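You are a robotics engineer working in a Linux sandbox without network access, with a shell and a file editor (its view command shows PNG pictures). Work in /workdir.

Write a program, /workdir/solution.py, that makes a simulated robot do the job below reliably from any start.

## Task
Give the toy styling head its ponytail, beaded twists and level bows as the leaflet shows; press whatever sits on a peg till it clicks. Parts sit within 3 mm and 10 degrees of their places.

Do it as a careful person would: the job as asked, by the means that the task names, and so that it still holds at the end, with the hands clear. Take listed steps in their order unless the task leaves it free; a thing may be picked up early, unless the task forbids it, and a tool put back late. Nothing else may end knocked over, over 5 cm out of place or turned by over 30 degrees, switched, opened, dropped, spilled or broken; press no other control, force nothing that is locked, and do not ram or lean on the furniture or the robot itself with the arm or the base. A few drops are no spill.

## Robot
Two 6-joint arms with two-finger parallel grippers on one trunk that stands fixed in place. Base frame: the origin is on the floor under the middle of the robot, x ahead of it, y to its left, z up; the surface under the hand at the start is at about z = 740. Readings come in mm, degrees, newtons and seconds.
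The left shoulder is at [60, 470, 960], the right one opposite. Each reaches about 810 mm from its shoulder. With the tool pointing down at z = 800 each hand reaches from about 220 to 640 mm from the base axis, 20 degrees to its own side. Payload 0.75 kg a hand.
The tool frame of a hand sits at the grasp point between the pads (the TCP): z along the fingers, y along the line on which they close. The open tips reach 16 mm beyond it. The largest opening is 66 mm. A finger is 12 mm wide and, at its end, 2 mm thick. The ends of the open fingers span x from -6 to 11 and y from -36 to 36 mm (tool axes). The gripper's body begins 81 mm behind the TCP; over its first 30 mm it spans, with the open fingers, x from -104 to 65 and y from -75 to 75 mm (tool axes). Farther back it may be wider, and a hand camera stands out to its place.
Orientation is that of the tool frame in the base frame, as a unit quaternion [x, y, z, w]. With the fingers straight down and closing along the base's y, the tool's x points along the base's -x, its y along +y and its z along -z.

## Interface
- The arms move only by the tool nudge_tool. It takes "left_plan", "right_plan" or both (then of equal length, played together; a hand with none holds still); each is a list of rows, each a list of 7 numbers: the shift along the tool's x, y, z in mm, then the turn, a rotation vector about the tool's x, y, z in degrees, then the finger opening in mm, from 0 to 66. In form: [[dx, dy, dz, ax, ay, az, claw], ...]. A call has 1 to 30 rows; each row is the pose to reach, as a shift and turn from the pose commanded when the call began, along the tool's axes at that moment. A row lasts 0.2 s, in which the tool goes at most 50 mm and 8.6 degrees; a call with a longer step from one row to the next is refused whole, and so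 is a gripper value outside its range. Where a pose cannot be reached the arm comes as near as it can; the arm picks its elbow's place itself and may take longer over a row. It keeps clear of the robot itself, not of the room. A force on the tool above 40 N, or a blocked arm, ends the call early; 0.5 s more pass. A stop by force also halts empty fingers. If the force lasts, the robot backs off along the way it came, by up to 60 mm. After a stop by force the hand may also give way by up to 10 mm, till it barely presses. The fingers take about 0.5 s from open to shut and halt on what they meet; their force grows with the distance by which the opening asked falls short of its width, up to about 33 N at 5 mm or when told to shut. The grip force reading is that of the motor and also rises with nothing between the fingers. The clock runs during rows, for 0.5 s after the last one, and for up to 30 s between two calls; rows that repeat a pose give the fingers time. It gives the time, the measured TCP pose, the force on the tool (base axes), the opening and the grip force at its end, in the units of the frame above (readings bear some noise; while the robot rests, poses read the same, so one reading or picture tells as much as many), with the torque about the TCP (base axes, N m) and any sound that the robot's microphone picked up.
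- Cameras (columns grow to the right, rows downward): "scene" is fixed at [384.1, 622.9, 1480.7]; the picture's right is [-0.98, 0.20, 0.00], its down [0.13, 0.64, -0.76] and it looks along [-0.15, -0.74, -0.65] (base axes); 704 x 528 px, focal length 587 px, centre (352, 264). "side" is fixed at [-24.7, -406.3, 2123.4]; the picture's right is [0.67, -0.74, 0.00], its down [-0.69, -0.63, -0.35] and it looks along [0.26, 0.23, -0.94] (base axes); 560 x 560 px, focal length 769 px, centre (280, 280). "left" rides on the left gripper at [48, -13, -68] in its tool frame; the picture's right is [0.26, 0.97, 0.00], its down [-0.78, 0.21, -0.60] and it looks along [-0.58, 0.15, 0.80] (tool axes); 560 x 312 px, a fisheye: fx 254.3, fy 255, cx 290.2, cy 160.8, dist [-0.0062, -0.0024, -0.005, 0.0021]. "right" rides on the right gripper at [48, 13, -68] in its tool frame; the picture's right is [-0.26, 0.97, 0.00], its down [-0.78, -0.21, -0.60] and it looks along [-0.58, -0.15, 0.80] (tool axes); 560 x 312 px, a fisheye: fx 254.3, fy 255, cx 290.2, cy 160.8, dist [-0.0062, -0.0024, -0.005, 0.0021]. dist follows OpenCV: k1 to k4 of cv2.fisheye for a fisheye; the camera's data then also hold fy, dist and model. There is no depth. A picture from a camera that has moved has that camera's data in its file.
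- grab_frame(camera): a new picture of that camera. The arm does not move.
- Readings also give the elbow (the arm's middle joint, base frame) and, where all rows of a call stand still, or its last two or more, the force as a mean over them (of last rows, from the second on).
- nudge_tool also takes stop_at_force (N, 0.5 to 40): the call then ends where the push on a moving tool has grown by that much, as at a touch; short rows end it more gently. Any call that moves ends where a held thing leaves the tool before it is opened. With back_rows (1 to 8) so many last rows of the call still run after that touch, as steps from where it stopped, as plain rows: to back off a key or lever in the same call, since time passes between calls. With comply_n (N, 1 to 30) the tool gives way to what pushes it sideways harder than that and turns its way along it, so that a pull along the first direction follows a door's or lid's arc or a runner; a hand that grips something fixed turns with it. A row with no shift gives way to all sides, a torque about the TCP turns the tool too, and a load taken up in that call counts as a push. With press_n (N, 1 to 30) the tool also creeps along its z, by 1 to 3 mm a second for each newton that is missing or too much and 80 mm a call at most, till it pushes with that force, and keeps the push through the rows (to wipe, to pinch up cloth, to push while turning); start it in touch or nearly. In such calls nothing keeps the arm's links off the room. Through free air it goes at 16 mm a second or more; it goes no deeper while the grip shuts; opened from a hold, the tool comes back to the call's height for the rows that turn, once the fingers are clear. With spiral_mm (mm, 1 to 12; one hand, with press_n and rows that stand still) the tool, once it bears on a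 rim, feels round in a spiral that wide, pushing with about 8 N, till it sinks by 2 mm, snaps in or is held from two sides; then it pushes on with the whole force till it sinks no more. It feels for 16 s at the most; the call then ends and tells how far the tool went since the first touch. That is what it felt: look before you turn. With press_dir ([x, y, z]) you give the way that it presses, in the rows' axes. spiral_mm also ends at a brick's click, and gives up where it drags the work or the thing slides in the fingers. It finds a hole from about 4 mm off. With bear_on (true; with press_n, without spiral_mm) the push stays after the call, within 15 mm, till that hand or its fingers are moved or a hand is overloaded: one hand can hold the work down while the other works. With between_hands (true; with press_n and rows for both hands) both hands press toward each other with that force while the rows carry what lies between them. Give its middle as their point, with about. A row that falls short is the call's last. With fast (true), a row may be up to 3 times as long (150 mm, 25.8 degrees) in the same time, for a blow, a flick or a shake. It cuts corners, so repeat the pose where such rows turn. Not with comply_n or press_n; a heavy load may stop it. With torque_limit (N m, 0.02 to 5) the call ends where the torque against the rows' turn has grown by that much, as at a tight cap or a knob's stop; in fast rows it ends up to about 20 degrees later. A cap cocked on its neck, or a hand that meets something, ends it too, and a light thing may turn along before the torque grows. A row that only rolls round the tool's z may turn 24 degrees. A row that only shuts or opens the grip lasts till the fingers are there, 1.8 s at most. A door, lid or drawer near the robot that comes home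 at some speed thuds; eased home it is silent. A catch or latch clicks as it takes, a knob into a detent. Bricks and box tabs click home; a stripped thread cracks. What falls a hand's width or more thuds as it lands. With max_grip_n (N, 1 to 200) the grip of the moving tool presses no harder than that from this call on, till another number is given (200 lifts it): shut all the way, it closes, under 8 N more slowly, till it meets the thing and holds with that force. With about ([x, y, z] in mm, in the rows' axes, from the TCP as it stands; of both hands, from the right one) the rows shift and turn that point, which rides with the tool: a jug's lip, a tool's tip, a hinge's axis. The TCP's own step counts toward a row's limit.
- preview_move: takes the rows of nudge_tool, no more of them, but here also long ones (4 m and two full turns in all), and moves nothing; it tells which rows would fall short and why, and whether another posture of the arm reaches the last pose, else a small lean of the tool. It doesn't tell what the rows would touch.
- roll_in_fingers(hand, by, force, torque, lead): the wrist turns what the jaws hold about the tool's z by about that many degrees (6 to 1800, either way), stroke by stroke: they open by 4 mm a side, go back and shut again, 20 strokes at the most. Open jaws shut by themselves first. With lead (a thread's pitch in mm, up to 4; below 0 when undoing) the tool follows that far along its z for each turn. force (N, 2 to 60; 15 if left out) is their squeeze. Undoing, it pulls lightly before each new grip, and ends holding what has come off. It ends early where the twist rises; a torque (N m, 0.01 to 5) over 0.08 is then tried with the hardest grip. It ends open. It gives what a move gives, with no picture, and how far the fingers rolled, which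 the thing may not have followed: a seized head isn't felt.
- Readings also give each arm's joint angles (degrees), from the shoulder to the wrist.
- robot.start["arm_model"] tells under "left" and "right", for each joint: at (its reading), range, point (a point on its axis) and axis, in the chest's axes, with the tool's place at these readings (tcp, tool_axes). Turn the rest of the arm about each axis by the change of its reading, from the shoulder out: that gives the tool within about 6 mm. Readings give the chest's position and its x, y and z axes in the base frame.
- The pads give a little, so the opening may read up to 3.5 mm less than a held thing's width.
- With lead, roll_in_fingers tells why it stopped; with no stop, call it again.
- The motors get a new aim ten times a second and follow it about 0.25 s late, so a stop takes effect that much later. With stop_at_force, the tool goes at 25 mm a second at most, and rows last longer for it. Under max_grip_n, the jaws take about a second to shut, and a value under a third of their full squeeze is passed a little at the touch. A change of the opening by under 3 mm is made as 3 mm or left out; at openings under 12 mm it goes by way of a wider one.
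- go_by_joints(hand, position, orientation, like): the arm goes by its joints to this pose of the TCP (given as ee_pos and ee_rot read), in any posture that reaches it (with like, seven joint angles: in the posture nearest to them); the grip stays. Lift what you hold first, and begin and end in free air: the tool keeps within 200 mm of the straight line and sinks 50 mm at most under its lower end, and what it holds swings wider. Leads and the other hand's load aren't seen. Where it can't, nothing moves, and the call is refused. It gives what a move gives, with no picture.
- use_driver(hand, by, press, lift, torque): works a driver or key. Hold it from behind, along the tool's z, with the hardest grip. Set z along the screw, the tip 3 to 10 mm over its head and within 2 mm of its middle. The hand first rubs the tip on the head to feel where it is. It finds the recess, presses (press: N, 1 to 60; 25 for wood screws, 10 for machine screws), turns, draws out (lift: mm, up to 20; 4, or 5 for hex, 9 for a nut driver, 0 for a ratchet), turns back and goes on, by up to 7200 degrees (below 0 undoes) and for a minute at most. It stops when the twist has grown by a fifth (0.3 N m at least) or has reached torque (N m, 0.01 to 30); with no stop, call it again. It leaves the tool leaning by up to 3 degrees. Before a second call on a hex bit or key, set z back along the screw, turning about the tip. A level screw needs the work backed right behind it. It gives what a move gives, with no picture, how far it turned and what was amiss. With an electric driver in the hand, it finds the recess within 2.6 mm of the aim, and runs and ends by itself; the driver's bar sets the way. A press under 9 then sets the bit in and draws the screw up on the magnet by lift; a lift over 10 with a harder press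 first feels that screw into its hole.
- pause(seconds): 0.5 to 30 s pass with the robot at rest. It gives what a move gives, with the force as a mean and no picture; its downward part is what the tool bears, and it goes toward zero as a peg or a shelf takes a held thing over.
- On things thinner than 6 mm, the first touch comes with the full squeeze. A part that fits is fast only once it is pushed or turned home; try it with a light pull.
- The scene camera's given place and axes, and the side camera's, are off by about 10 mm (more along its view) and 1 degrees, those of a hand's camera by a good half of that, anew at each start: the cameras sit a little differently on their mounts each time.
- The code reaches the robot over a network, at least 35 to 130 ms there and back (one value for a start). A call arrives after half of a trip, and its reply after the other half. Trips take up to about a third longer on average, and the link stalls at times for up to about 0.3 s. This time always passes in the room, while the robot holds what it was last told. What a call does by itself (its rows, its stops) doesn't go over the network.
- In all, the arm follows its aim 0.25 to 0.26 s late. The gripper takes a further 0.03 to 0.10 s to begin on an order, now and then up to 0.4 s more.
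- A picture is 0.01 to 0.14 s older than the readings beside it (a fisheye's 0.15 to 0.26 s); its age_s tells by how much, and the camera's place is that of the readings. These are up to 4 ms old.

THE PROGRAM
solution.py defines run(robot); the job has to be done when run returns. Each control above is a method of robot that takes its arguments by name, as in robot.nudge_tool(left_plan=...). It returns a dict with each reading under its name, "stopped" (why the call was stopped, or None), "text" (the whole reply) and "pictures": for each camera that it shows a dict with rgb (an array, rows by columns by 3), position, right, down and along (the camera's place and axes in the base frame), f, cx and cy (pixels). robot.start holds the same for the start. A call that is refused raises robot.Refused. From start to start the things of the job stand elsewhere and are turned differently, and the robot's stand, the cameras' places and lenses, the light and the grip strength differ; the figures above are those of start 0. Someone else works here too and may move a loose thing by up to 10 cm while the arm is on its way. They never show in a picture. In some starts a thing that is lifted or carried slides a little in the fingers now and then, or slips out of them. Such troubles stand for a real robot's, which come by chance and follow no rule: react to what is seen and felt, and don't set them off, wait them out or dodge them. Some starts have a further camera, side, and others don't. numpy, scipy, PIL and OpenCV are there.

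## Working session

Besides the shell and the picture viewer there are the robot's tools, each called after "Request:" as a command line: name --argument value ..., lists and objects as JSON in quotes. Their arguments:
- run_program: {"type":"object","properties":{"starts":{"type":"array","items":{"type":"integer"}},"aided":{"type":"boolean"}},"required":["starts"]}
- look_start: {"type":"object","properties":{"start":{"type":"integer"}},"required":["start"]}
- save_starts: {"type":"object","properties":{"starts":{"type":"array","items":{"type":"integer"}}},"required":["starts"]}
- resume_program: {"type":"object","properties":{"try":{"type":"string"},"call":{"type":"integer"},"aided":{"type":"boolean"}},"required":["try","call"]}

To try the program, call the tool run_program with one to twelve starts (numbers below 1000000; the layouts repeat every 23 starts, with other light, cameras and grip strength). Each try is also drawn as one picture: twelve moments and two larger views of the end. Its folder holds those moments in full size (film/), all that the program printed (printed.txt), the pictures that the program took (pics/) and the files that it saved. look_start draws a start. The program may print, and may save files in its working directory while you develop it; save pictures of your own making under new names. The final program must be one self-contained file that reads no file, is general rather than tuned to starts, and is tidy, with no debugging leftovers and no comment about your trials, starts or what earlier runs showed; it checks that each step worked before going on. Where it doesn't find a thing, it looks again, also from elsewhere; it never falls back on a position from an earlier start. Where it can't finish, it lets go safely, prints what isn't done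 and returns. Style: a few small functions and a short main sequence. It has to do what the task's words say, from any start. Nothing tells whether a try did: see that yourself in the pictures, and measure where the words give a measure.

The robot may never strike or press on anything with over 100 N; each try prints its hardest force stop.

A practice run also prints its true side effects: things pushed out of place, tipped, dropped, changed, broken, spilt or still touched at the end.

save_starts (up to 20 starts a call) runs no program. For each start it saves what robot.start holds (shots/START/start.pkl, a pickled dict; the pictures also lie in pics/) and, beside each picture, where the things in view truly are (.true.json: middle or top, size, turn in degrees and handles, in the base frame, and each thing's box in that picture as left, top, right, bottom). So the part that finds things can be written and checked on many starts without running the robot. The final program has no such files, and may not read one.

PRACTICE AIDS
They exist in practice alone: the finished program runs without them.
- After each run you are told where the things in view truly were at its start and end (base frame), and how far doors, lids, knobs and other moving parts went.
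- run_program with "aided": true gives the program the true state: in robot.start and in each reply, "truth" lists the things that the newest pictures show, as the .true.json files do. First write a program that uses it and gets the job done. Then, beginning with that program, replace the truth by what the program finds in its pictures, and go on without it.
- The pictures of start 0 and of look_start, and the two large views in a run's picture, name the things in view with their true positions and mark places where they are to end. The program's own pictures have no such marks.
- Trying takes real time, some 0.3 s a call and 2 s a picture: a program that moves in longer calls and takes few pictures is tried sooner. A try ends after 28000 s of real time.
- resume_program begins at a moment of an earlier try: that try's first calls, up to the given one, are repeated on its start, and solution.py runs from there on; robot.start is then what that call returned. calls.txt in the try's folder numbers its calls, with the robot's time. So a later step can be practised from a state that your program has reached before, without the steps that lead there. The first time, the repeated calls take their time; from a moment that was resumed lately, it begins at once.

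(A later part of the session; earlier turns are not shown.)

View /workdir/v/a.png

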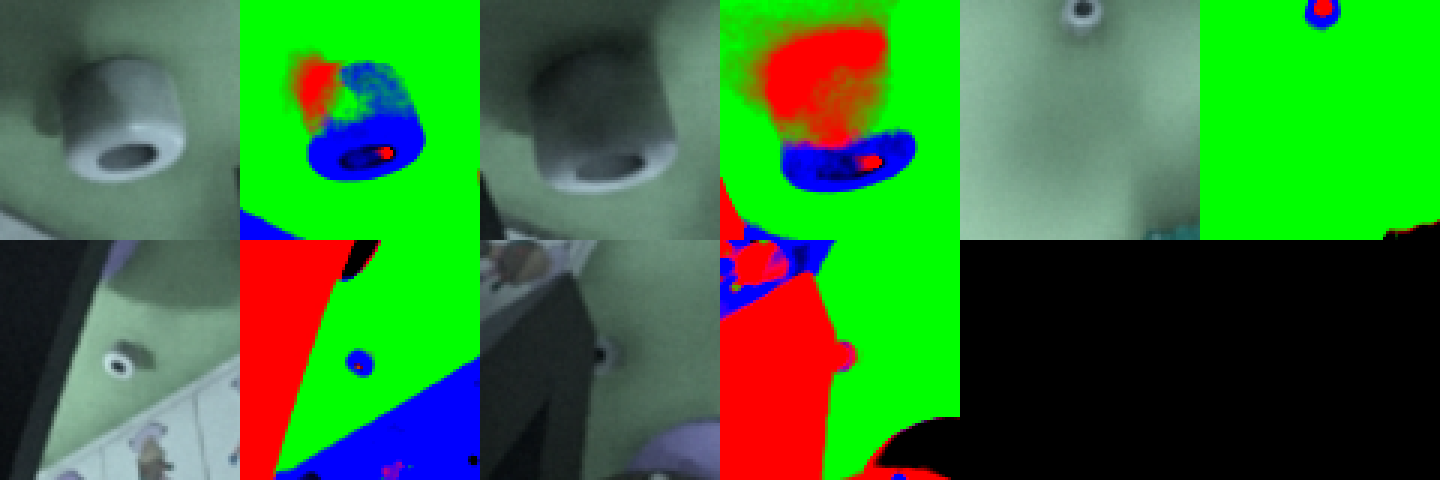

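```bash
cd /workdir && wc -l src/*.py && cat src/a_geom.py src/b_shapes.py src/c_vision.py
```

```text
  127 src/a_geom.py
  154 src/b_shapes.py
  157 src/c_vision.py
  279 src/d_world.py
  191 src/e_plan.py
  183 src/f_arm.py
  254 src/g_task.py
 1345 total
"""Dress the toy styling head as its leaflet shows.

The hand cameras find the head and the parts by their outlines. One Kalman filter keeps their poses
together with the errors of the arms, so that a held part can be lined up with its pin by sight.
Poses are 4 x 4 matrices; lengths are in mm, angles in degrees.
"""
from contextlib import suppress
from itertools import product
from typing import NamedTuple

import cv2
import numpy as np
from scipy.spatial.transform import Rotation

TABLE = 740.0
UP = np.array([0.0, 0.0, 1.0])
RAD = np.pi / 180
inv = np.linalg.inv
norm = np.linalg.norm


class Setback(Exception):
    """Something went wrong that another try may mend."""


class Stuck(Exception):
    """A step cannot be finished."""


# ---------------------------------------------------------------- poses

def unit(v):
    return np.asarray(v, float) / (norm(v, axis=-1, keepdims=True) + 1e-12)


def shift(x=0.0, y=0.0, z=0.0):
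    poses = np.tile(np.eye(4), np.broadcast(x, y, z).shape + (1, 1))
    poses[..., 0, 3], poses[..., 1, 3], poses[..., 2, 3] = x, y, z
    return poses


def turn(axis, angle):
    j, k = {'x': (1, 2), 'y': (2, 0), 'z': (0, 1)}[axis]
    cos, sin = np.cos(np.radians(angle)), np.sin(np.radians(angle))
    poses = np.tile(np.eye(4), np.shape(angle) + (1, 1))
    poses[..., j, j], poses[..., j, k], poses[..., k, j], poses[..., k, k] = cos, -sin, sin, cos
    return poses


def frame(origin, z, x):
    """The pose at origin with this z axis, and its x axis as near to x as can be."""
    z = unit(z)
    y = unit(np.cross(z, x))
    return np.r_[np.c_[np.cross(y, z), y, z, origin], [[0, 0, 0, 1]]]


def to_pose(vector):
    pose = shift(*vector[:3])
    pose[:3, :3] = Rotation.from_rotvec(vector[3:], degrees=True).as_matrix()
    return pose


def to_vector(pose):
    return np.r_[pose[:3, 3], Rotation.from_matrix(pose[:3, :3]).as_rotvec(degrees=True)]


def apply(pose, points):
    return points @ np.swapaxes(pose[..., :3, :3], -1, -2) + pose[..., None, :3, 3]


def adjoint(pose):
    """Carries a small shift and turn from the pose's own axes to those it is given in."""
    axes = pose[:3, :3]
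    return np.block([[axes, RAD * np.cross(pose[:3, 3], axes.T).T], [np.zeros((3, 3)), axes]])


# ---------------------------------------------------------------- arm kinematics

SIDES = {'left': -1, 'right': 1}
LOWEST = np.array([-30, -60, 32, -168, 15, -170])
HIGHEST = np.array([120, 69, 165, 168, 121, 170])


def links(side, q):
    """The frames after each joint, and that of the tool, for joint angles q."""
    q = np.moveaxis(q, -1, 0)
    frames = [shift(60, -470 * side, 960) @ turn('z', side * q[0])]
    for move in (turn('y', q[1]), shift(59.5, 0, 300) @ turn('y', q[2]), shift(z=300) @ turn('z', side * q[3]),
                 turn('y', q[4]), turn('z', side * q[5]), shift(z=199.7)):
        frames.append(frames[-1] @ move)
    return frames


def forward(side, q):
    return links(side, q)[-1]


def jacobian(side, q):
    """How the tool moves, in its own axes, for a degree of each joint."""
    *frames, tool = links(side, q)
    return np.array([adjoint(inv(tool) @ link)[:, column] * sign for link, column, sign
                     in zip(frames, (5, 4, 4, 5, 4, 5), (side, 1, 1, side, 1, side))]).T


def inverse(side, tool):
    """Joint angles for a tool pose; the elbow is straight where the pose is out of reach."""
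    x, y, z = np.moveaxis(tool[..., :3, 3] - 199.7 * tool[..., :3, 2] - [60, -470 * side, 960], -1, 0)
    upper, crank = np.hypot(59.5, 300), np.arctan2(59.5, 300)
    bend = np.arccos(np.clip((x * x + y * y + z * z - upper ** 2 - 300 ** 2) / (600 * upper), -1, 1))
    lean = np.arctan2(np.hypot(x, y), z) - np.arctan2(300 * np.sin(bend), upper + 300 * np.cos(bend))
    swing = np.arctan2(y, x)
    wrist = turn('y', -(lean + bend) / RAD) @ turn('z', -swing / RAD) @ tool
    return np.stack([side * swing, lean - crank, bend + crank,
                     side * np.arctan2(wrist[..., 1, 2], wrist[..., 0, 2]),
                     np.arccos(np.clip(wrist[..., 2, 2], -1, 1)),
                     side * np.arctan2(wrist[..., 2, 1], -wrist[..., 2, 0])], -1) / RAD


def gravity(side, q):
    """The torque of the arm's own weight on each joint, N m."""
    *frames, tool = links(side, q)
    masses = [(1, 0.9, frames[1] @ [30, 0, 150, 1]), (2, 0.9, frames[2] @ [0, 0, 150, 1]),
              (4, 0.3, tool @ [0, 0, -133, 1]), (5, 0.6, tool @ [-20, 0, -100, 1])]
    axes = [link[:3, column] * sign for link, column, sign
            in zip(frames, (2, 1, 1, 2, 1, 2), (side, 1, 1, side, 1, side))]
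    return np.array([sum(mass * np.cross(UP, at[:3] - frames[j][:3, 3]) @ axes[j]
                         for link, mass, at in masses if link >= j) for j in range(6)]) * 9.81e-3
# ---------------------------------------------------------------- shapes

def corners(x, y, z):
    return np.array(list(product(x, y, z)), float)


def lathe(profile, sides=40):
    around = np.arange(sides) * 2 * np.pi / sides
    return np.concatenate([np.c_[r * np.cos(around), r * np.sin(around), np.full(sides, z)] for z, r in profile])


def drum(radius, bottom, top, edge=0.5, sides=40):
    arc = [(edge * (1 - np.sin(a)), radius - edge * (1 - np.cos(a))) for a in np.linspace(0, np.pi / 2, 4)]
    return lathe([(bottom + z, r) for z, r in arc] + [(top - z, r) for z, r in arc], sides)


def ball(radius, height, sides=40):
    """A ball with its middle at this height, cut off at z = 0."""
    arc = np.linspace(-np.arcsin(min(height / radius, 1)), np.pi / 2, sides // 2 + 1)
    return lathe([(height + radius * np.sin(a), radius * np.cos(a)) for a in arc], sides)


class Hold(NamedTuple):
    """A place where the fingers can close on a part, along the y axis of this frame."""
    place: np.ndarray
    width: float
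    opening: float      # of the fingers before they close
    skew: float         # how far askew they may close
    firm: bool = True   # whether the part can be pressed home so, or only be moved


class Shape(NamedTuple):
    """A part, with its origin at the mouth of its hole and z along the hole."""
    pieces: list                    # convex pieces: (colour, points)
    spheres: list                   # the room it takes up: (x, y, z, radius)
    holds: list = []
    rest: np.ndarray = np.eye(4)    # how it lies on the mat
    round: bool = True              # whether any turn about z is as good as another
    ball: bool = False              # whether the fingers fail to set it square as they close

    @property
    def lies(self):
        return self.rest[2, 2] < 0.5


def upright_holds(height, width):
    return [Hold(shift(z=height), width, width + 12, 8), Hold(shift(z=height), width, width + 6, 21, False)]


def bead(colour):
    return Shape([(colour, drum(10, 0, 15.3, 2.4))], [(0, 0, 7.6, 11)], upright_holds(8.5, 20))


def bobble(colour):
    return Shape([(colour, ball(12.06, 9.4))], [(0, 0, 9.4, 12)], upright_holds(9.4, 24), ball=True)


def hoop(colour, radius, height, edge):
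    spheres = [(*p, height / 2 + 1) for p in lathe([(height / 2, radius - height / 2)], 8)]
    return Shape([(colour, drum(radius, 0, height, edge))], spheres, upright_holds(height / 2 + 1, 2 * radius))


def twist(colour):
    pieces = [(colour, drum(10.2, 0, 18.2, 1.7)), ('dark', drum(3.9, 18.2, 50.2)), ('white', drum(2.56, 50.2, 59.8))]
    spheres = [(0, 0, 9, 12)] + [(0, 0, z, 5) for z in (24, 32, 40, 48, 56)]
    holds = [Hold(shift(z=10.5), 20.4, 32, 15), Hold(shift(z=9), 20.4, 34, 57, False)]
    holds += [Hold(shift(z=z), 7.8, 30, 51, False) for z in (34, 46)]
    return Shape(pieces, spheres, holds, shift(-20, 0, 10.2) @ turn('y', 90))


def stem():
    pieces = [('dark', drum(9.7, 0, 40.2, 3.9)), ('dark', drum(13, 0, 4.7)), ('white', drum(2.5, 40.2, 47.6))]
    spheres = [(0, 0, 6, 14), (0, 0, 20, 11), (0, 0, 32, 11), (0, 0, 44, 4)]
    holds = [Hold(shift(z=18), 19.4, 32, 15), Hold(shift(z=29), 19.4, 32, 15), Hold(shift(z=27), 19.4, 42, 45, False),
             Hold(shift(z=23.8) @ turn('x', 90), 47.6, 58, 15, False)]
    return Shape(pieces, spheres, holds, shift(-20, 0, 12.95) @ turn('y', 95))


def bow():
    wing = np.concatenate([drum(3.6, 0, 12, 1, 16) + [x, y, 0] for x, y in ((4.9, 15.4), (-4.9, 15.4), (0.5, 5), (-0.5, 5))])
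    pieces = [('green', drum(6.3, 0, 15.4, 1.5)), ('green', wing), ('green', wing * [1, -1, 1])]
    holds = [Hold(shift(z=7), 38, 50, 0)] + [Hold(shift(z=7) @ turn('z', spin), 17, 36, 12, False) for spin in (60, 90, 120)]
    return Shape(pieces, [(0, y, 7, 9) for y in (-12, 0, 12)], holds, round=False)


def peg(x, z, azimuth, elevation, distance):
    """The seat of a peg on the head: z along the pin, y level."""
    return shift(x, 0, z) @ turn('z', azimuth) @ turn('y', 90 - elevation) @ shift(z=distance)


CROWN = shift(0.4, 0, 163.2)
PINK_PEG, BLUE_PEG = (peg(1.6, 105.7, azimuth, 40.5, 56.7) for azimuth in (80.9, -80.9))
LEFT_PEG, RIGHT_PEG = (peg(-5.7, 103, azimuth, 33.9, 56.45) for azimuth in (141.9, -141.9))


def styling_head():
    """The head, with its origin on the table and its face toward -x."""
    pieces = [('dark', (ball(1, 1, 64) - UP) * [61.6, 56.7, 64.5] + [0.5, 0, 96.1]),
              ('lilac', drum(67.3, -4, 11, 4, 64)), (None, drum(22, 10, 60))]
    spheres = [(0, 0, 96, 61.5), (0, 0, 25, 30), (-58, 0, 80, 10)] + [(*p, 9) for p in lathe([(4, 59)], 24)]
    for side in (1, -1):
        pieces += [(None, ball(14, 88, 12) + [0, 50 * side, 0]), (None, drum(14, 0, 5, sides=8) + [0, 68 * side, 0])]
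        spheres += [(0, 50 * side, 88, 14), (0, 72 * side, 0, 12)]
    for colour, seat, radius in (('dark', CROWN, 11.9), ('pink', PINK_PEG, 8.9), ('blue', BLUE_PEG, 8.9),
                                 ('green', LEFT_PEG, 6.9), ('green', RIGHT_PEG, 6.9)):
        pieces += [(colour, apply(seat, drum(radius, -3.8, 0))), (colour, apply(seat, drum(2.9, 0, 8.2, 0.8)))]
        spheres.append((*(seat @ [0, 0, 3, 1])[:3], 6))
    return Shape(pieces, spheres, round=False)


SHAPES = {'head': styling_head(), 'stem': stem(), 'bow': bow(),
          'scrunchie': hoop('pink', 22.5, 14.6, 5.6), 'ring': hoop('yellow', 16.65, 12, 3.2),
          'puff': Shape([('dark', ball(27, 20))], [(0, 0, 20, 27)], upright_holds(20, 54), ball=True),
          'pink twist': twist('pink'), 'blue twist': twist('blue'),
          'white bead': bead('white'), 'purple bead': bead('purple'),
          'pink bobble': bobble('pink'), 'blue bobble': bobble('blue')}


class Step(NamedTuple):
    part: str
    onto: str
    seat: np.ndarray    # the part's place on what carries it
    travel: float       # from the tip of the pin down to the seat
    clicks: bool


STEPS = [Step('stem', 'head', CROWN, 8.2, True),
         Step('scrunchie', 'stem', shift(z=4.7), 42.9, False),
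         Step('ring', 'stem', shift(z=19.3), 28.3, False),
         Step('puff', 'stem', shift(z=40.2), 7.4, True),
         Step('pink twist', 'head', PINK_PEG, 8.2, True),
         Step('blue twist', 'head', BLUE_PEG, 8.2, True),
         Step('white bead', 'pink twist', shift(z=18.2), 41.6, False),
         Step('white bead', 'blue twist', shift(z=18.2), 41.6, False),
         Step('purple bead', 'pink twist', shift(z=33.5), 26.3, False),
         Step('purple bead', 'blue twist', shift(z=33.5), 26.3, False),
         Step('pink bobble', 'pink twist', shift(z=50.2), 9.6, True),
         Step('blue bobble', 'blue twist', shift(z=50.2), 9.6, True),
         Step('bow', 'head', LEFT_PEG, 8.2, True),
         Step('bow', 'head', RIGHT_PEG, 8.2, True)]


def finger_pieces(gap, side):
    """A finger in the tool's frame: the tip, whose outline is exact, and what hides the view behind it."""
    tip = np.r_[corners((-2.22, 7.62), (-0.13, 1.77), [16]), corners((-14.65, 15.11), (3.13, 16.53), [-20])]
    rear = [np.r_[corners((-9.5, 15.5), (-0.6, 17), [-16]), corners((-19, 10), (-0.6, 14), [-62])],
            np.r_[corners((5, 15.5), (6, 17), [-16]), corners((5, 24), (12, 32), [-50])],
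            apply(shift(17, 0, -56) @ turn('x', -90), lathe([(5.5, 11.5), (32, 11.5)], 12))]
    return [(colour, (points + [0, gap / 2, 0]) * [1, side, 1])
            for colour, points in [('dark', tip)] + [(None, points) for points in rear]]


def camera_mount(side):
    return frame([47, 12 * side, -67.5], [-0.5768, -0.153 * side, 0.8024], [-0.2565 * side, 0.9665, 0])
# ---------------------------------------------------------------- pictures

HUES = {'blue': (211, 20, 0.36), 'green': (176, 18, 0.38), 'pink': (322, 28, 0.24),     # hue, its spread,
        'purple': (259, 20, 0.36), 'yellow': (59, 17, 0.38), 'lilac': (253, 28, 0.13)}  # least saturation
CONTRAST = np.array([[0.25, 0.25, 0.25], [0.7, -0.7, 0], [-0.4, -0.4, 0.8]], np.float32)


def ramp(value, zero, one):
    return np.clip((value - zero) / (one - zero), 0, 1)


def colour_maps(rgb):
    """For each colour, how surely each pixel has it."""
    smooth = cv2.GaussianBlur(rgb.astype(np.float32), (0, 0), 0.7)
    hue, saturation, value = cv2.split(cv2.cvtColor(smooth, cv2.COLOR_RGB2HSV))
    red, green, blue = cv2.split(smooth)
    maps = {name: ramp(abs((hue - middle + 180) % 360 - 180), spread + 4, spread - 4)
            * ramp(saturation, least - 0.05, least + 0.05) * ramp(value * saturation, 14, 26)
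            for name, (middle, spread, least) in HUES.items()}
    greenness = (green - (red + blue) / 2) / (green + 10)
    bright = float(np.percentile(value, 80))
    maps['mat'] = ramp(greenness, 0.07, 0.11) * ramp(value, 45, 70) * (1 - maps['green'])
    maps['dark'] = ramp(value, 0.62 * bright, 0.5 * bright) * (1 - maps['mat']) * ramp(value * saturation, 45, 30)
    maps['white'] = ramp(greenness, 0.11, 0.07) * ramp(value, 0.45 * bright, 0.6 * bright) * ramp(saturation, 0.27, 0.2)
    return maps


def sample(image, pixels):
    return cv2.remap(image, pixels.astype(np.float32), None, cv2.INTER_LINEAR, borderMode=cv2.BORDER_REPLICATE)


class Picture:
    """A picture of a hand's fisheye camera."""

    def __init__(self, shot):
        self.maps = colour_maps(shot['rgb'])
        self.contrast = shot['rgb'].astype(np.float32) @ CONTRAST.T
        self.size = np.array(shot['rgb'].shape[1::-1])
        self.focal, self.centre = np.array([shot['f'], shot['fy']]), np.array([shot['cx'], shot['cy']])
        self.lens = np.r_[shot['dist'][::-1], 1]

    def project(self, points):
        aside = norm(points[..., :2], axis=-1, keepdims=True) + 1e-9
        angle = np.arctan2(aside, points[..., 2:])
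        return self.centre + self.focal * points[..., :2] / aside * angle * np.polyval(self.lens, angle ** 2)

    def slope(self, points):
        """How the pixels of these points move with them: n x 2 x 3."""
        return np.stack([self.project(points + d) - self.project(points - d) for d in np.eye(3) / 20], -1) * 10

    def ray(self, pixel):
        aside = (pixel - self.centre) / self.focal
        angle = norm(aside) / np.polyval(self.lens, norm(aside) ** 2)
        return np.r_[np.sin(angle) * unit(aside), np.cos(angle)]

    def shows(self, pixels, border=5):
        inside = ((pixels > border) & (pixels < self.size - 1 - border)).all(-1)
        return inside & (norm(pixels - self.centre, axis=-1) < 267 - border)


class Outline(NamedTuple):
    """Points on the outline of one piece."""
    colour: str
    points: np.ndarray      # in the camera's frame
    pixels: np.ndarray
    normals: np.ndarray     # outward, in the picture
    probe: float            # how many pixels to either side the colour is looked for

    def only(self, keep):
        return self._replace(points=self.points[keep], pixels=self.pixels[keep], normals=self.normals[keep])


def outline_of(picture, colour, points):
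    """The whole outline of a convex piece, given in the camera's frame; None if it is out of sight."""
    middle = points.mean(0)
    facing = points @ frame(middle, middle, [1, 0.01, 0.02])[:3, :3]
    if middle[2] < 10 or facing[:, 2].min() < 2:
        return None
    flat = (facing[:, :2] / facing[:, 2:] * picture.focal).astype(np.float32)
    hull = cv2.convexHull(flat, returnPoints=False)[:, 0]
    hull = np.r_[hull, hull[0]]
    along = np.r_[0, np.cumsum(norm(np.diff(flat[hull], axis=0), axis=1))]
    stops = np.linspace(0, along[-1], int(np.clip(along[-1] / 3, 12, 120)), endpoint=False)
    rim = np.stack([np.interp(stops, along, c) for c in points[hull].T], 1)
    pixels = picture.project(rim)
    normals = unit(np.roll(pixels, -1, 0) - np.roll(pixels, 1, 0))[:, ::-1] * [1, -1]
    thickness = 4 * cv2.contourArea(flat[hull]) / along[-1]
    return Outline(colour, rim, pixels, normals, np.clip(thickness / 8, 1.5, 5))


def fill(image, outline, value):
    cv2.fillPoly(image, [np.round(outline.pixels * 16).astype(np.int32)], value, shift=4)


def visible_parts(picture, outlines, hidden):
    """Cuts each outline down to where no nearer piece hides it and another colour lies beside it."""
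    order = np.argsort([-norm(o.points, axis=1).mean() for o in outlines])
    ranks = np.zeros(picture.size[::-1], np.int32)
    for rank, k in enumerate(order, 1):
        fill(ranks, outlines[k], rank)
    ranks[hidden > 0] = len(order) + 1
    colours = np.array([''] + [outlines[k].colour or '' for k in order] + [''])
    cut = list(outlines)
    for rank, k in enumerate(order, 1):
        o = outlines[k]
        across = o.pixels + o.normals * np.array([-2.5, -1.5, 1.5, 3.5])[:, None, None]
        found = ranks[tuple(np.clip(np.round(across).astype(int), 0, picture.size - 1).T[::-1])]
        alike = colours[found] == o.colour
        keep = (alike & (found <= rank))[:, :2].all(1) & (~alike & (found < rank))[:, 2:].all(1)
        cut[k] = o.only(keep & picture.shows(o.pixels))
    return cut


def best_shift(picture, outlines, spread):
    """The shift, within this covariance, at which the outlines fit the colours best, and that fit (0 to 1)."""
    steps = 1.5 * np.arange(-32, 33)
    shifts = np.stack(np.meshgrid(steps, steps), -1).reshape(-1, 2)
    surprise = np.einsum('ni,ij,nj->n', shifts, inv(spread + np.eye(2)), shifts) / 12
    shifts, surprise = shifts[surprise < 1], surprise[surprise < 1]
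    fit = 0
    for o in outlines:
        at, colour = o.pixels + shifts[:, None], picture.maps[o.colour]
        fit += np.maximum(sample(colour, at - o.probe * o.normals) - sample(colour, at + o.probe * o.normals), 0).sum(1)
    fit /= sum(len(o.pixels) for o in outlines)
    best = np.argmax(fit - 0.15 * surprise)
    return shifts[best], fit[best]


def find_edges(picture, outline, offset, reach):
    """How far along its normal the true edge lies from each outline point, and where one was found at all."""
    steps = np.arange(-reach - 4, reach + 4.01, 0.5)
    lines = outline.pixels[:, None] + offset + outline.normals[:, None] * steps[:, None]
    beside = [lines + k * outline.normals[:, None, ::-1] * [1, -1] for k in (-1, 0, 1)]
    colour, contrast = (sum(sample(image, at) for at in beside) / 3
                        for image in (picture.maps[outline.colour], picture.contrast))
    total, k, rows = np.cumsum(colour, 1), np.arange(8, len(steps) - 8), np.arange(len(lines))
    drop = (total[:, k - 2] - total[:, k - 7] - total[:, k + 6] + total[:, k + 1]) / 5
    best = np.argmax(drop - 0.25 * abs(steps[k]) / max(reach, 3), 1)
    edge = steps[k[best]]
    for _ in range(2):
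        middle = np.clip(np.round((edge - steps[0]) * 2).astype(int), 6, len(steps) - 7)
        window = contrast[rows[:, None], middle[:, None] + np.arange(-6, 7)]
        outer = window[:, -3:].mean(1, keepdims=True)
        change = window[:, :3].mean(1, keepdims=True) - outer
        strength = (change ** 2).sum(2) + 1e-6
        inside = np.clip(((window[:, 2:-2] - outer) * change).sum(2) / strength, -0.1, 1.1)
        edge = steps[middle] + (inside.sum(1) - 4.5) / 2
    found = (drop[rows, best] > 0.55) & (strength[:, 0] > 18 ** 2) & (abs(edge) <= reach + 0.5)
    return edge + outline.normals @ offset, found


def blobs(picture, colour, hidden):
    """The middle and the area of each patch of this colour."""
    mask = cv2.morphologyEx(((picture.maps[colour] > 0.5) & (hidden == 0)).astype(np.uint8), cv2.MORPH_OPEN, np.ones((2, 2)))
    contours, _ = cv2.findContours(mask, cv2.RETR_LIST, cv2.CHAIN_APPROX_SIMPLE)
    moments = [cv2.moments(c) for c in contours if cv2.contourArea(c, True) < -25]
    return [(np.array([m['m10'], m['m01']]) / m['m00'] - 0.5, m['m00']) for m in moments]
```

```bash
cd /workdir && cat src/d_world.py src/e_plan.py
```

```text
# ---------------------------------------------------------------- what is where

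SEEN = 0.45                     # the least fit of an outline that counts as a sighting
MOVED = [25, 25, 0, 0, 0, 15]   # the doubt about a part that may have been moved on the mat
SLID = [3, 0.3, 3, 1, 8, 1]     # and about one that may have slid in the fingers


class Body:
    """A frame whose pose in its parent's frame (None: the room) is uncertain."""

    def __init__(self, name, parent=None, pose=np.eye(4)):
        self.name, self.parent, self.pose = name, parent, pose
        self.shape = SHAPES.get(name)
        self.pieces = self.shape.pieces if self.shape else []
        self.slot = None        # its six rows of the covariance
        self.known = False      # whether it is thought to be at its pose
        self.fit = None         # how well the last picture bore that out; None if it was not in view
        self.in_view = 0.0      # how much of its outline that picture could show

    def local(self):
        return self.pose, np.eye(6)

    def correct(self, change):
        self.pose = self.pose @ to_pose(change)

    def place(self):
        return self.local()[0] if self.parent is None else self.parent.place() @ self.local()[0]

    def sensitivity(self, size):
        """How the errors of all bodies move this one, in its own axes."""
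        pose, own = self.local()
        rows = np.zeros((6, size)) if self.parent is None else adjoint(inv(pose)) @ self.parent.sensitivity(size)
        rows[:, self.slot] += own
        return rows


class Joints(Body):
    """An arm, whose joints stand at their readings plus unknown offsets."""

    def __init__(self, side):
        super().__init__('joints')
        self.side, self.reading, self.offsets = side, np.zeros(6), np.zeros(6)

    def local(self):
        q = self.reading + self.offsets
        return forward(self.side, q), jacobian(self.side, q)

    def correct(self, change):
        self.offsets = self.offsets + change


class World:
    """An iterated Kalman filter over all bodies."""

    def __init__(self):
        self.bodies, self.covariance = [], np.zeros((0, 0))
        self.things = [self.add(Body(name)) for name in ['head'] + [step.part for step in STEPS]]
        self.head, *self.parts = self.things

    def add(self, body, doubt=np.ones(6)):
        body.slot = slice(len(self.covariance), len(self.covariance) + 6)
        self.bodies.append(body)
        self.covariance = np.pad(self.covariance, (0, 6))
        self.loosen(body, doubt)
        return body

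    def loosen(self, body, doubt, axes=np.eye(4)):
        """Adds doubt about three shifts and three turns; axes is the body's pose in the frame they refer to."""
        scale = np.kron(np.eye(2), axes[:3, :3].T) * doubt
        self.covariance[body.slot, body.slot] += scale @ scale.T

    def fade(self, body, share):
        self.covariance[body.slot] *= share
        self.covariance[:, body.slot] *= share

    def put(self, body, parent, pose, doubt):
        """Starts a body afresh; the doubt is along the parent's axes."""
        body.parent, body.pose, body.known = parent, pose, True
        self.fade(body, 0)
        self.loosen(body, doubt, pose)

    def lose(self, part):
        part.parent, part.known = None, False

    def missing(self):
        return [body for body in self.things if not body.known]

    def held(self, holder):
        return [part for part in self.parts if part.known and part.parent is holder]

    def view(self, camera, picture, bodies):
        """The visible outlines of these (body, pose) pairs and of the hand's fingers, and what the fingers hide."""
        hidden, rear = np.zeros((2, *picture.size[::-1]), np.uint8)
        eye = inv(camera.place())
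        tips = outlines_at(picture, eye, [(finger, finger.place()) for finger in camera.fingers])
        for _, o in tips:
            fill(hidden, o, 1)
            if not o.colour:
                fill(rear, o, 1)
        hidden, outlines = cv2.dilate(hidden, np.ones((3, 3))), {}
        for pairs, mask in (([(finger, o) for finger, o in tips if o.colour], cv2.dilate(rear, np.ones((7, 7)))),
                            (outlines_at(picture, eye, bodies), hidden)):
            for (body, _), o in zip(pairs, visible_parts(picture, [o for _, o in pairs], mask)):
                if o.colour and len(o.pixels) >= 3:
                    outlines.setdefault(body, []).append(o)
        return outlines, hidden

    def observe(self, camera, picture, movable=None):
        """Corrects all poses by one picture. movable is a body that may have shifted, and its doubt if so."""
        size = len(self.covariance)
        spread, moved = self.covariance, np.zeros(size)
        for reach in (5, 3, 2):
            outlines, _ = self.view(camera, picture, [(b, b.place()) for b in self.things if b.known])
            eye, eye_rows, evidence = inv(camera.place()), camera.sensitivity(size), []
            for body in self.bodies:
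                body.fit = None
                if count(outlines.get(body, [])) < 8 or (body in camera.fingers and self.held(camera.parent)):
                    continue
                seen_at = eye @ body.place()
                whole = outline_of(picture, None, apply(seen_at, np.concatenate([points for _, points in body.pieces])))
                body.in_view = count(outlines[body]) / len(whole.pixels) if whole else 0
                rows = body.sensitivity(size) - adjoint(inv(seen_at)) @ eye_rows
                middle = np.concatenate([o.points for o in outlines[body]]).mean(0, keepdims=True)
                drift = np.concatenate([edge_slopes(picture, seen_at, middle, n[None]) for n in np.eye(2)]) @ rows
                offset, body.fit = best_shift(picture, outlines[body], drift @ spread @ drift.T)
                if movable and body is movable[0] and reach == 5:
                    offset = self.follow(*movable, picture, outlines[body], drift, offset)
                if body.fit > (0.8 if body in camera.fingers else SEEN):
                    evidence += [(rows, *e) for o in outlines[body] for e in edge_evidence(picture, seen_at, o, offset, reach)]
            change, spread = solve(evidence, inv(self.covariance), moved, reach)
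            moved += change
            for body in self.bodies:
                body.correct(change[body.slot])
        self.covariance = (spread + spread.T) / 2

    def follow(self, body, doubt, picture, outlines, drift, offset):
        """Looks farther afield for a body, and lets it go there if it fits clearly better."""
        before = self.covariance.copy()
        self.loosen(body, doubt, body.pose)
        farther, fit = best_shift(picture, outlines, drift @ self.covariance @ drift.T)
        if fit > body.fit + 0.08:
            body.fit = fit
            return farther
        self.covariance = before
        return offset

    def swivel(self, camera, picture, part):
        """Lets a held part turn about the line between the fingers if it fits clearly better so."""
        def fit(pose):
            outlines = self.view(camera, picture, [(part, part.parent.place() @ pose)])[0].get(part, [])
            return best_shift(picture, outlines, 25 * np.eye(2))[1] if count(outlines) > 20 else 0

        pads, present = shift(2.7, 0, 10), fit(part.pose)
        if present < 0.6:
            best = max(pads @ turn('y', np.arange(-60, 61, 6)) @ inv(pads) @ part.pose, key=fit)
            print('   swivel', round(present, 2), round(fit(best), 2), to_vector(best @ inv(part.pose))[4].round())  # DEV
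            if fit(best) > present + 0.15:
                self.put(part, part.parent, best, SLID)

    def discover(self, camera, picture):
        """Looks anew for what is missing, and for loose parts that fit badly. Tells whether it found any."""
        doubtful = [p for p in self.parts if p.parent is None and p.fit is not None and p.fit < 0.7 and p.in_view > 0.75]
        for part in doubtful:
            part.known = part.fit > SEEN
        wanted = sorted(self.missing() + [p for p in doubtful if p.known], key=lambda b: -len(b.pieces))
        return any([self.find(camera, picture, body) for body in wanted])

    def find(self, camera, picture, body):
        _, hidden = self.view(camera, picture, [])
        guesses = [guess_pose(picture, camera.place(), hidden, body, pixel, area)
                   for pixel, area in blobs(picture, body.pieces[0][0], hidden)]
        for fit, pose in sorted(filter(None, guesses), key=lambda guess: -guess[0]):
            rivals = [p for p in self.parts if p.known and p.parent is None and p is not body and overlap(p, body, pose)]
            if any(len(rival.pieces) >= len(body.pieces) for rival in rivals) or (body.known and fit < body.fit + 0.1):
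                continue
            if self.on_mat(camera, picture, body, pose):
                for rival in rivals:
                    rival.known = False
                self.put(body, None, pose, [12, 12, 0.2, 0.2, 0.2, 8 if body.shape.lies or not body.shape.round else 0.1])
                return True
        return False

    def on_mat(self, camera, picture, body, pose):
        """Whether a body at this pose would stand clear of the head, with the mat round it."""
        fixed = [(b, b.place()) for b in self.things if b.known and (b.parent or b not in self.parts)]
        alone, among = (self.view(camera, picture, others + [(body, pose)])[0].get(body, []) for others in ([], fixed))
        if count(among) <= 0.7 * count(alone):
            return False
        around = np.concatenate([o.pixels + (o.probe + 2) * o.normals for o in among])
        return sample(picture.maps['mat'], around[None]).mean() > (0.3 if body is self.head else 0.6)


def outlines_at(picture, eye, bodies):
    pairs = [(body, outline_of(picture, c, apply(eye @ pose, p))) for body, pose in bodies for c, p in body.pieces]
    return [(body, o) for body, o in pairs if o]


def count(outlines):
    return sum(len(o.pixels) for o in outlines)


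def guess_pose(picture, eye, hidden, body, pixel, area):
    """How well the body, at rest on the table, can explain a patch of its colour, and at what pose; or None."""
    key = apply(body.shape.rest, body.pieces[0][1])
    centre = (key.min(0) + key.max(0)) / 2

    def resting(pixel, yaw):
        ray = eye[:3, :3] @ picture.ray(pixel)
        spot = eye[:3, 3] + ray * (TABLE + centre[2] - eye[2, 3]) / min(ray[2], -0.1)
        return shift(*spot) @ turn('z', yaw) @ shift(*-centre) @ body.shape.rest

    pose = resting(pixel, 0)
    whole = outline_of(picture, None, apply(inv(eye) @ pose, body.pieces[0][1]))
    if not (whole and 150 < pose[0, 3] < 720 and abs(pose[1, 3]) < 560):
        return None
    expected = cv2.contourArea(whole.pixels.astype(np.float32))
    if not 0.45 < area / expected < (4.5 if body.name == 'bow' else 1.7):
        return None
    best = 0, 0, 0, 0
    for yaw in range(0, 360, 10) if body.shape.lies else range(0, 180, 15) if body.name == 'bow' else [0]:
        outlines = [outline_of(picture, c, apply(inv(eye) @ resting(pixel, yaw), p)) for c, p in body.pieces if c]
        if all(outlines):
            clear = share_in_view(picture, outlines, hidden)
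            outlines = [o for o in visible_parts(picture, outlines, hidden) if len(o.pixels)]
            if outlines:
                offset, fit = best_shift(picture, outlines, np.eye(2) * expected / 150)
                best = max(best, (fit * clear, clear, yaw, offset), key=lambda guess: guess[0])
    fit, clear, yaw, offset = best
    return (fit, resting(pixel + offset, yaw)) if fit > 0.55 and clear > 0.75 + 0.15 * body.shape.lies else None


def share_in_view(picture, outlines, hidden):
    pixels = np.concatenate([o.pixels for o in outlines])
    return (picture.shows(pixels) & (sample(hidden, pixels[None])[0] == 0)).mean()


def spheres_of(body, pose):
    spheres = np.array(body.shape.spheres, float)
    return np.c_[apply(pose, spheres[:, :3]), spheres[:, 3]]


def overlap(body, other, other_pose):
    a, b = spheres_of(body, body.place())[:, None], spheres_of(other, other_pose)
    return (norm(a[..., :3] - b[:, :3], axis=-1) < 0.8 * (a[..., 3] + b[:, 3])).any()


def edge_slopes(picture, seen_at, points, normals):
    """How far these points move along these normals of the picture when their body shifts or turns."""
    push = np.einsum('ni,nij->nj', normals, picture.slope(points)) @ seen_at[:3, :3]
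    return np.c_[push, RAD * np.cross(apply(inv(seen_at), points), push)]


def edge_evidence(picture, seen_at, outline, offset, reach):
    """The edges found along an outline, with the errors they share: a swelling and a shift of the whole piece."""
    misses, found = find_edges(picture, outline, offset, reach)
    if found.sum() < 3:
        return []
    o = outline.only(found)
    shared = 0.15 + 0.1 * picture.focal[0] / norm(o.points, axis=1).mean() + 0.002 * len(outline.pixels)
    return [(edge_slopes(picture, seen_at, o.points, o.normals), misses[found],
             np.c_[np.full(len(o.pixels), 1.5), o.normals] * shared)]


def solve(evidence, prior, moved, reach):
    """The change of all poses that best fits the edges, paying little heed to stray ones, and its covariance."""
    change = None
    for tolerance in (None, reach / 2, reach / 3, reach / 3):
        information, pull = prior.copy(), -prior @ moved
        for rows, slopes, misses, shared in evidence:
            weights = np.full(len(misses), min(4.0, 120 / len(misses)))
            if tolerance:
                weights /= 1 + ((misses - slopes @ (rows @ change)) / tolerance) ** 2
            terms = np.c_[slopes, misses, shared]
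            sums = terms.T @ (terms * weights[:, None])
            sums = sums[:7, :7] - sums[:7, 7:] @ inv(np.eye(3) + sums[7:, 7:]) @ sums[7:, :7]
            information += rows.T @ sums[:6, :6] @ rows
            pull += rows.T @ sums[:6, 6]
        change = np.linalg.solve(information, pull)
    return change, inv(information)
# ---------------------------------------------------------------- planning

TILTS = {False: (-50, -44, -38, -28, -14, 0, 10, 20, 28, 36, 44),
         True: (-140, -130, -120, -105, -90, -75, -60, -50, -40, 50, 60, 75, 90, 105, 120, 135)}
# Points of the finger pads, best first: off their middle line, and back from their tips.
PAD = np.array([(0, 11), (0, 9), (0, 7), (0, 5.5), (1.5, 5), (-1.5, 5), (0, 4), (2.2, 4), (-2.2, 4),
                (0, 3), (3, 3), (-3, 3), (3.5, 2), (-3.5, 2)])
HOVER = 45      # distance from which a part is looked at and taken
STANDOFF = 25   # distance from the tip of a pin at which a part is lined up


def obstacles(world, leave_out=()):
    """Spheres that fill the robot's stand, all things that have been seen, and the easel and wall behind the head."""
    spheres = [[(110, y, 793, 42) for y in range(-600, 601, 30)]]
    if world.head.known:
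        easel = world.head.pose @ shift(164, -124) @ turn('y', 36)
        sheet = apply(easel, corners([37], np.arange(-165, 166, 30), np.arange(0, 301, 30)))
        edges = apply(easel, corners([11], (-199, 199), np.arange(0, 331, 15)))
        spheres += [[(*p, 40) for p in sheet], [(*p, 14) for p in edges], [(easel[0, 3] + 190 + 1e6, 0, TABLE, 1e6)]]
    spheres += [spheres_of(b, b.place()) for b in world.things if b.known and b not in leave_out]
    return np.concatenate(spheres)


def gripper_boxes(opening):
    """The gripper as boxes in the tool's frame: (low corner, high corner, the room it should be left)."""
    boxes = [((-22, -76, -102), (24, 76, -66), 3), ((-114, -24, -143), (22, 24, -92), 4),
             ((24, -26, -96), (67, 26, -68), 3), ((-48, -48, -230), (48, 48, -138), 4)]
    for x0, x1, thickness, z0, z1, room in ((-2.5, 8, 3.5, 12, 16, 0), (-4.5, 10, 5.7, 6, 12, 0), (-7.5, 12.5, 10.7, -6, 6, 0),
                                            (-13, 16, 17.5, -22, -6, 0), (-18, 24, 25, -34, -22, 1), (-23, 30, 36, -70, -34, 1)):
        boxes += [((x0, opening / 2, z0), (x1, opening / 2 + thickness, z1), room),
                  ((x0, -opening / 2 - thickness, z0), (x1, -opening / 2, z1), room)]
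    return boxes


def box_clearance(frames, boxes, spheres):
    """For each frame, how far its boxes stay from all spheres, up to 30 mm."""
    centres = apply(inv(frames), spheres[:, :3])
    lows, highs, _ = zip(*boxes)
    near = norm(np.clip(centres, np.min(lows, 0), np.max(highs, 0)) - centres, axis=-1) < spheres[:, 3] + 35
    gaps, centres = np.full(near.shape, 30.0), centres[near]
    gaps[near] = np.min([norm(np.clip(centres, low, high) - centres, axis=-1) - room for low, high, room in boxes], 0) \
        - np.broadcast_to(spheres[:, 3], near.shape)[near]
    return np.minimum(gaps.min(-1), 30)


def clearance(side, q, boxes, spheres):
    """How far the gripper and the forearm stay from all spheres, and how far the gripper stays over the table."""
    frames = links(side, q)
    room = np.minimum(box_clearance(frames[-1], boxes, spheres),
                      box_clearance(frames[2], [((-35, -35, 0), (35, 35, 330), 5)], spheres))
    heights = [apply(frames[-1], corners(*zip(low, high)))[..., 2].min(-1) - extra for low, high, extra in boxes]
    return room, np.min(heights, 0) - TABLE


def strain(q):
    """How awkward a posture is: infinite beyond the joints' range, large with a straight elbow or wrist."""
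    _, lean, elbow, twist, wrist, roll = np.moveaxis(q, -1, 0)
    cost = (3 * ramp(lean, 62, 69) ** 2 + 3 * ramp(elbow, 70, 32) ** 2 + (twist / 120) ** 2
            + 2 * ramp(wrist, 40, 15) ** 2 + (roll / 300) ** 2)
    return np.where(((q > LOWEST) & (q < HIGHEST)).all(-1), cost, np.inf)


def stroke_costs(side, strokes, boxes, spheres):
    """The cost of each stroke, a row of tool poses: infinite where it is out of reach or runs into something."""
    q = inverse(side, strokes)
    costs = strain(q).max(-1)
    fine = np.isfinite(costs)
    if fine.any():
        room, height = clearance(side, q[fine], boxes, spheres)
        room, height = room.min(-1), height.min(-1)
        costs[fine] += np.where((room > -3) & (height > -1), 9 * ramp(room, 8, -3) ** 2 + 2 * ramp(height, 0.5, -1), np.inf)
    return costs


def grasp(hold, tilt, skew=0.0, pad=PAD[3]):
    """The tool's pose in a part's frame, with the hold at this point of the pads.

    The tilt leans the tool from the part's axis, so that the camera comes nearer to that axis.
    A skew is undone by the part itself as the fingers close on it.
    """
    return hold.place @ turn('x', skew) @ turn('y', 180 + tilt) @ shift(pad[..., 0] - 2.7, 0, pad[..., 1] - 16)


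def spins(shape, step=15):
    return turn('z', np.arange(0, 360, step if shape.round else 180))


def backed_off(tools):
    return tools[..., None, :, :] @ shift(z=-np.array([0, HOVER / 2, HOVER]))


def seat_strokes(seats, travel, held):
    """The tool's way with a part held so: down along the pin onto each of the seats, then back without it."""
    down = seats[:, None] @ shift(z=np.array([travel + STANDOFF, travel / 2])) @ inv(held)
    return np.concatenate([down, backed_off(seats @ inv(held))], 1)


class Take(NamedTuple):
    cost: float
    hand: str
    hold: Hold
    tool: np.ndarray    # the tool's pose in the part's frame as the fingers close
    spin: np.ndarray    # the turn of the hold about the part's axis


def takes(shape, pose, spheres, thorough=False):
    """For each hand, hold and tilt, the best way to take a part that rests at this pose."""
    best, turns = {}, spins(shape, 6 if thorough else 15)
    for (number, hold), tilt in product(enumerate(shape.holds), TILTS[shape.lies]):
        skews = np.unique(np.linspace(-hold.skew, hold.skew, 7) * thorough)
        tools = pose @ turns[:, None, None] @ grasp(hold, tilt, skews[:, None], PAD)
        reach = hold.opening / 2 + 2
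        clear = apply(tools, corners((-2.5, 8), (-reach, reach), [16]))[..., 2].min(-1) > TABLE + 1.5
        spin, skew = np.nonzero(clear.any(-1) & (tools[..., 0, 2, 2] < -0.55))
        pad = clear[spin, skew].argmax(-1)
        tools, extra = tools[spin, skew, pad], abs(skews[skew]) / 12 + 4 * ramp(pad, 2, 13) ** 2 + (not hold.firm)
        for hand, side in SIDES.items() if len(tools) else []:
            costs = stroke_costs(side, backed_off(tools), gripper_boxes(hold.opening), spheres) + extra
            k = costs.argmin()
            best[hand, number, tilt] = Take(costs[k], hand, hold, inv(pose) @ tools[k], turns[spin[k]])
    return best


def seat_costs(world, part, carrier, step):
    """For each hand, firm hold and tilt, how well a part can be brought to its seat."""
    shape, costs = part.shape, {}
    seats, spheres = carrier.place() @ step.seat @ spins(shape), obstacles(world, [part] + stack(world, carrier))
    for (hand, side), (number, hold), tilt in product(SIDES.items(), enumerate(shape.holds), TILTS[shape.lies]):
        if hold.firm:
            strokes = seat_strokes(seats, step.travel, inv(grasp(hold, tilt)))
            lean = ((tilt - 50) / 90) ** 2 if shape.lies else ((tilt - 28) / 35) ** 2
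            costs[hand, number, tilt] = stroke_costs(side, strokes, gripper_boxes(hold.opening), spheres).min() + lean
    return costs


def stack(world, carrier):
    """The parts on the same pin as a part that goes onto this carrier."""
    return [part for part in world.parts if carrier is not world.head and carrier in (part, part.parent)]


def best_take(options, onward):
    """The take that costs least together with what comes after it."""
    return min((take._replace(cost=take.cost + onward.get(key, np.inf)) for key, take in options.items()),
               key=lambda take: take.cost)


def free_spots(world, part):
    """Poses on the mat, well clear of all else, where a part can be put down to be taken anew."""
    spheres, shape, head = obstacles(world, [part]), part.shape, world.head.pose[:2, 3]
    spheres = spheres[spheres[:, 2] < TABLE + 220]
    spots = [head + (x, y) for x in range(-200, 41, 30) for y in range(-260, 261, 30)
             if (norm(spheres[:, :2] - head - (x, y), axis=1) - spheres[:, 3]).min() > (45 if shape.lies else 32)]
    spots.sort(key=lambda spot: norm(spot - (310, 0.3 * part.pose[1, 3])))
    yaws = range(0, 360, 45) if shape.lies else [0] if shape.round else range(0, 180, 45)
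    return [shift(x, y, TABLE) @ turn('z', yaw) @ shape.rest for x, y in spots[:36:3] for yaw in yaws]


def plan_carry(world, part, carrier, step):
    """How to take a part, and the spot on the mat where it has to be put down on its way, if any."""
    shape, spheres = part.shape, obstacles(world, [part])
    sources, seats = takes(shape, part.pose, spheres), seat_costs(world, part, carrier, step)
    if best_take(sources, seats).cost > 3:
        sources = takes(shape, part.pose, spheres, thorough=True)
    best = best_take(sources, seats), None
    for spot in free_spots(world, part):
        if best[0].cost <= min(take.cost for take in sources.values()) + min(seats.values()) + 4.5:
            break
        between = takes(shape, spot, spheres)
        onward = best_take(between, seats).cost + 3
        take = best_take(sources, {key: down.cost + onward for key, down in between.items()})
        if take.cost < best[0].cost:
            best = take, spot
    return best


def route(side, start, goal, boxes, spheres):
    """The least clearance on the way from start to goal, and its postures: straight, else with the arm raised."""
    routes = []
    for rise, fold in product((0, 6, 12, 20, 30, 42), (0, 1, -0.5)):
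        lift = np.array([0, -rise, fold * rise, 0, 0, 0])
        stops = np.array([start, start + lift, goal + lift, goal])
        if rise and ((stops[1:3, 1:3] < [-90, 20]).any() or (stops[1:3, 2] > 170).any()):
            continue
        q = np.concatenate([np.linspace(a, b, 2 + int(abs(b - a).max() / 2)) for a, b in zip(stops, stops[1:])])
        at = forward(side, q)[:, :3, 3]
        wanted = np.minimum(0.3 * np.minimum(norm(at - at[0], axis=1), norm(at - at[-1], axis=1)), 25)
        room = np.minimum(*clearance(side, q, boxes, spheres))
        routes.append(((room - wanted).min(), room.min() - min(room[0], 0), stops))
        if routes[-1][0] > 0:
            break
    return max(routes, key=lambda r: r[0])[1:]
```

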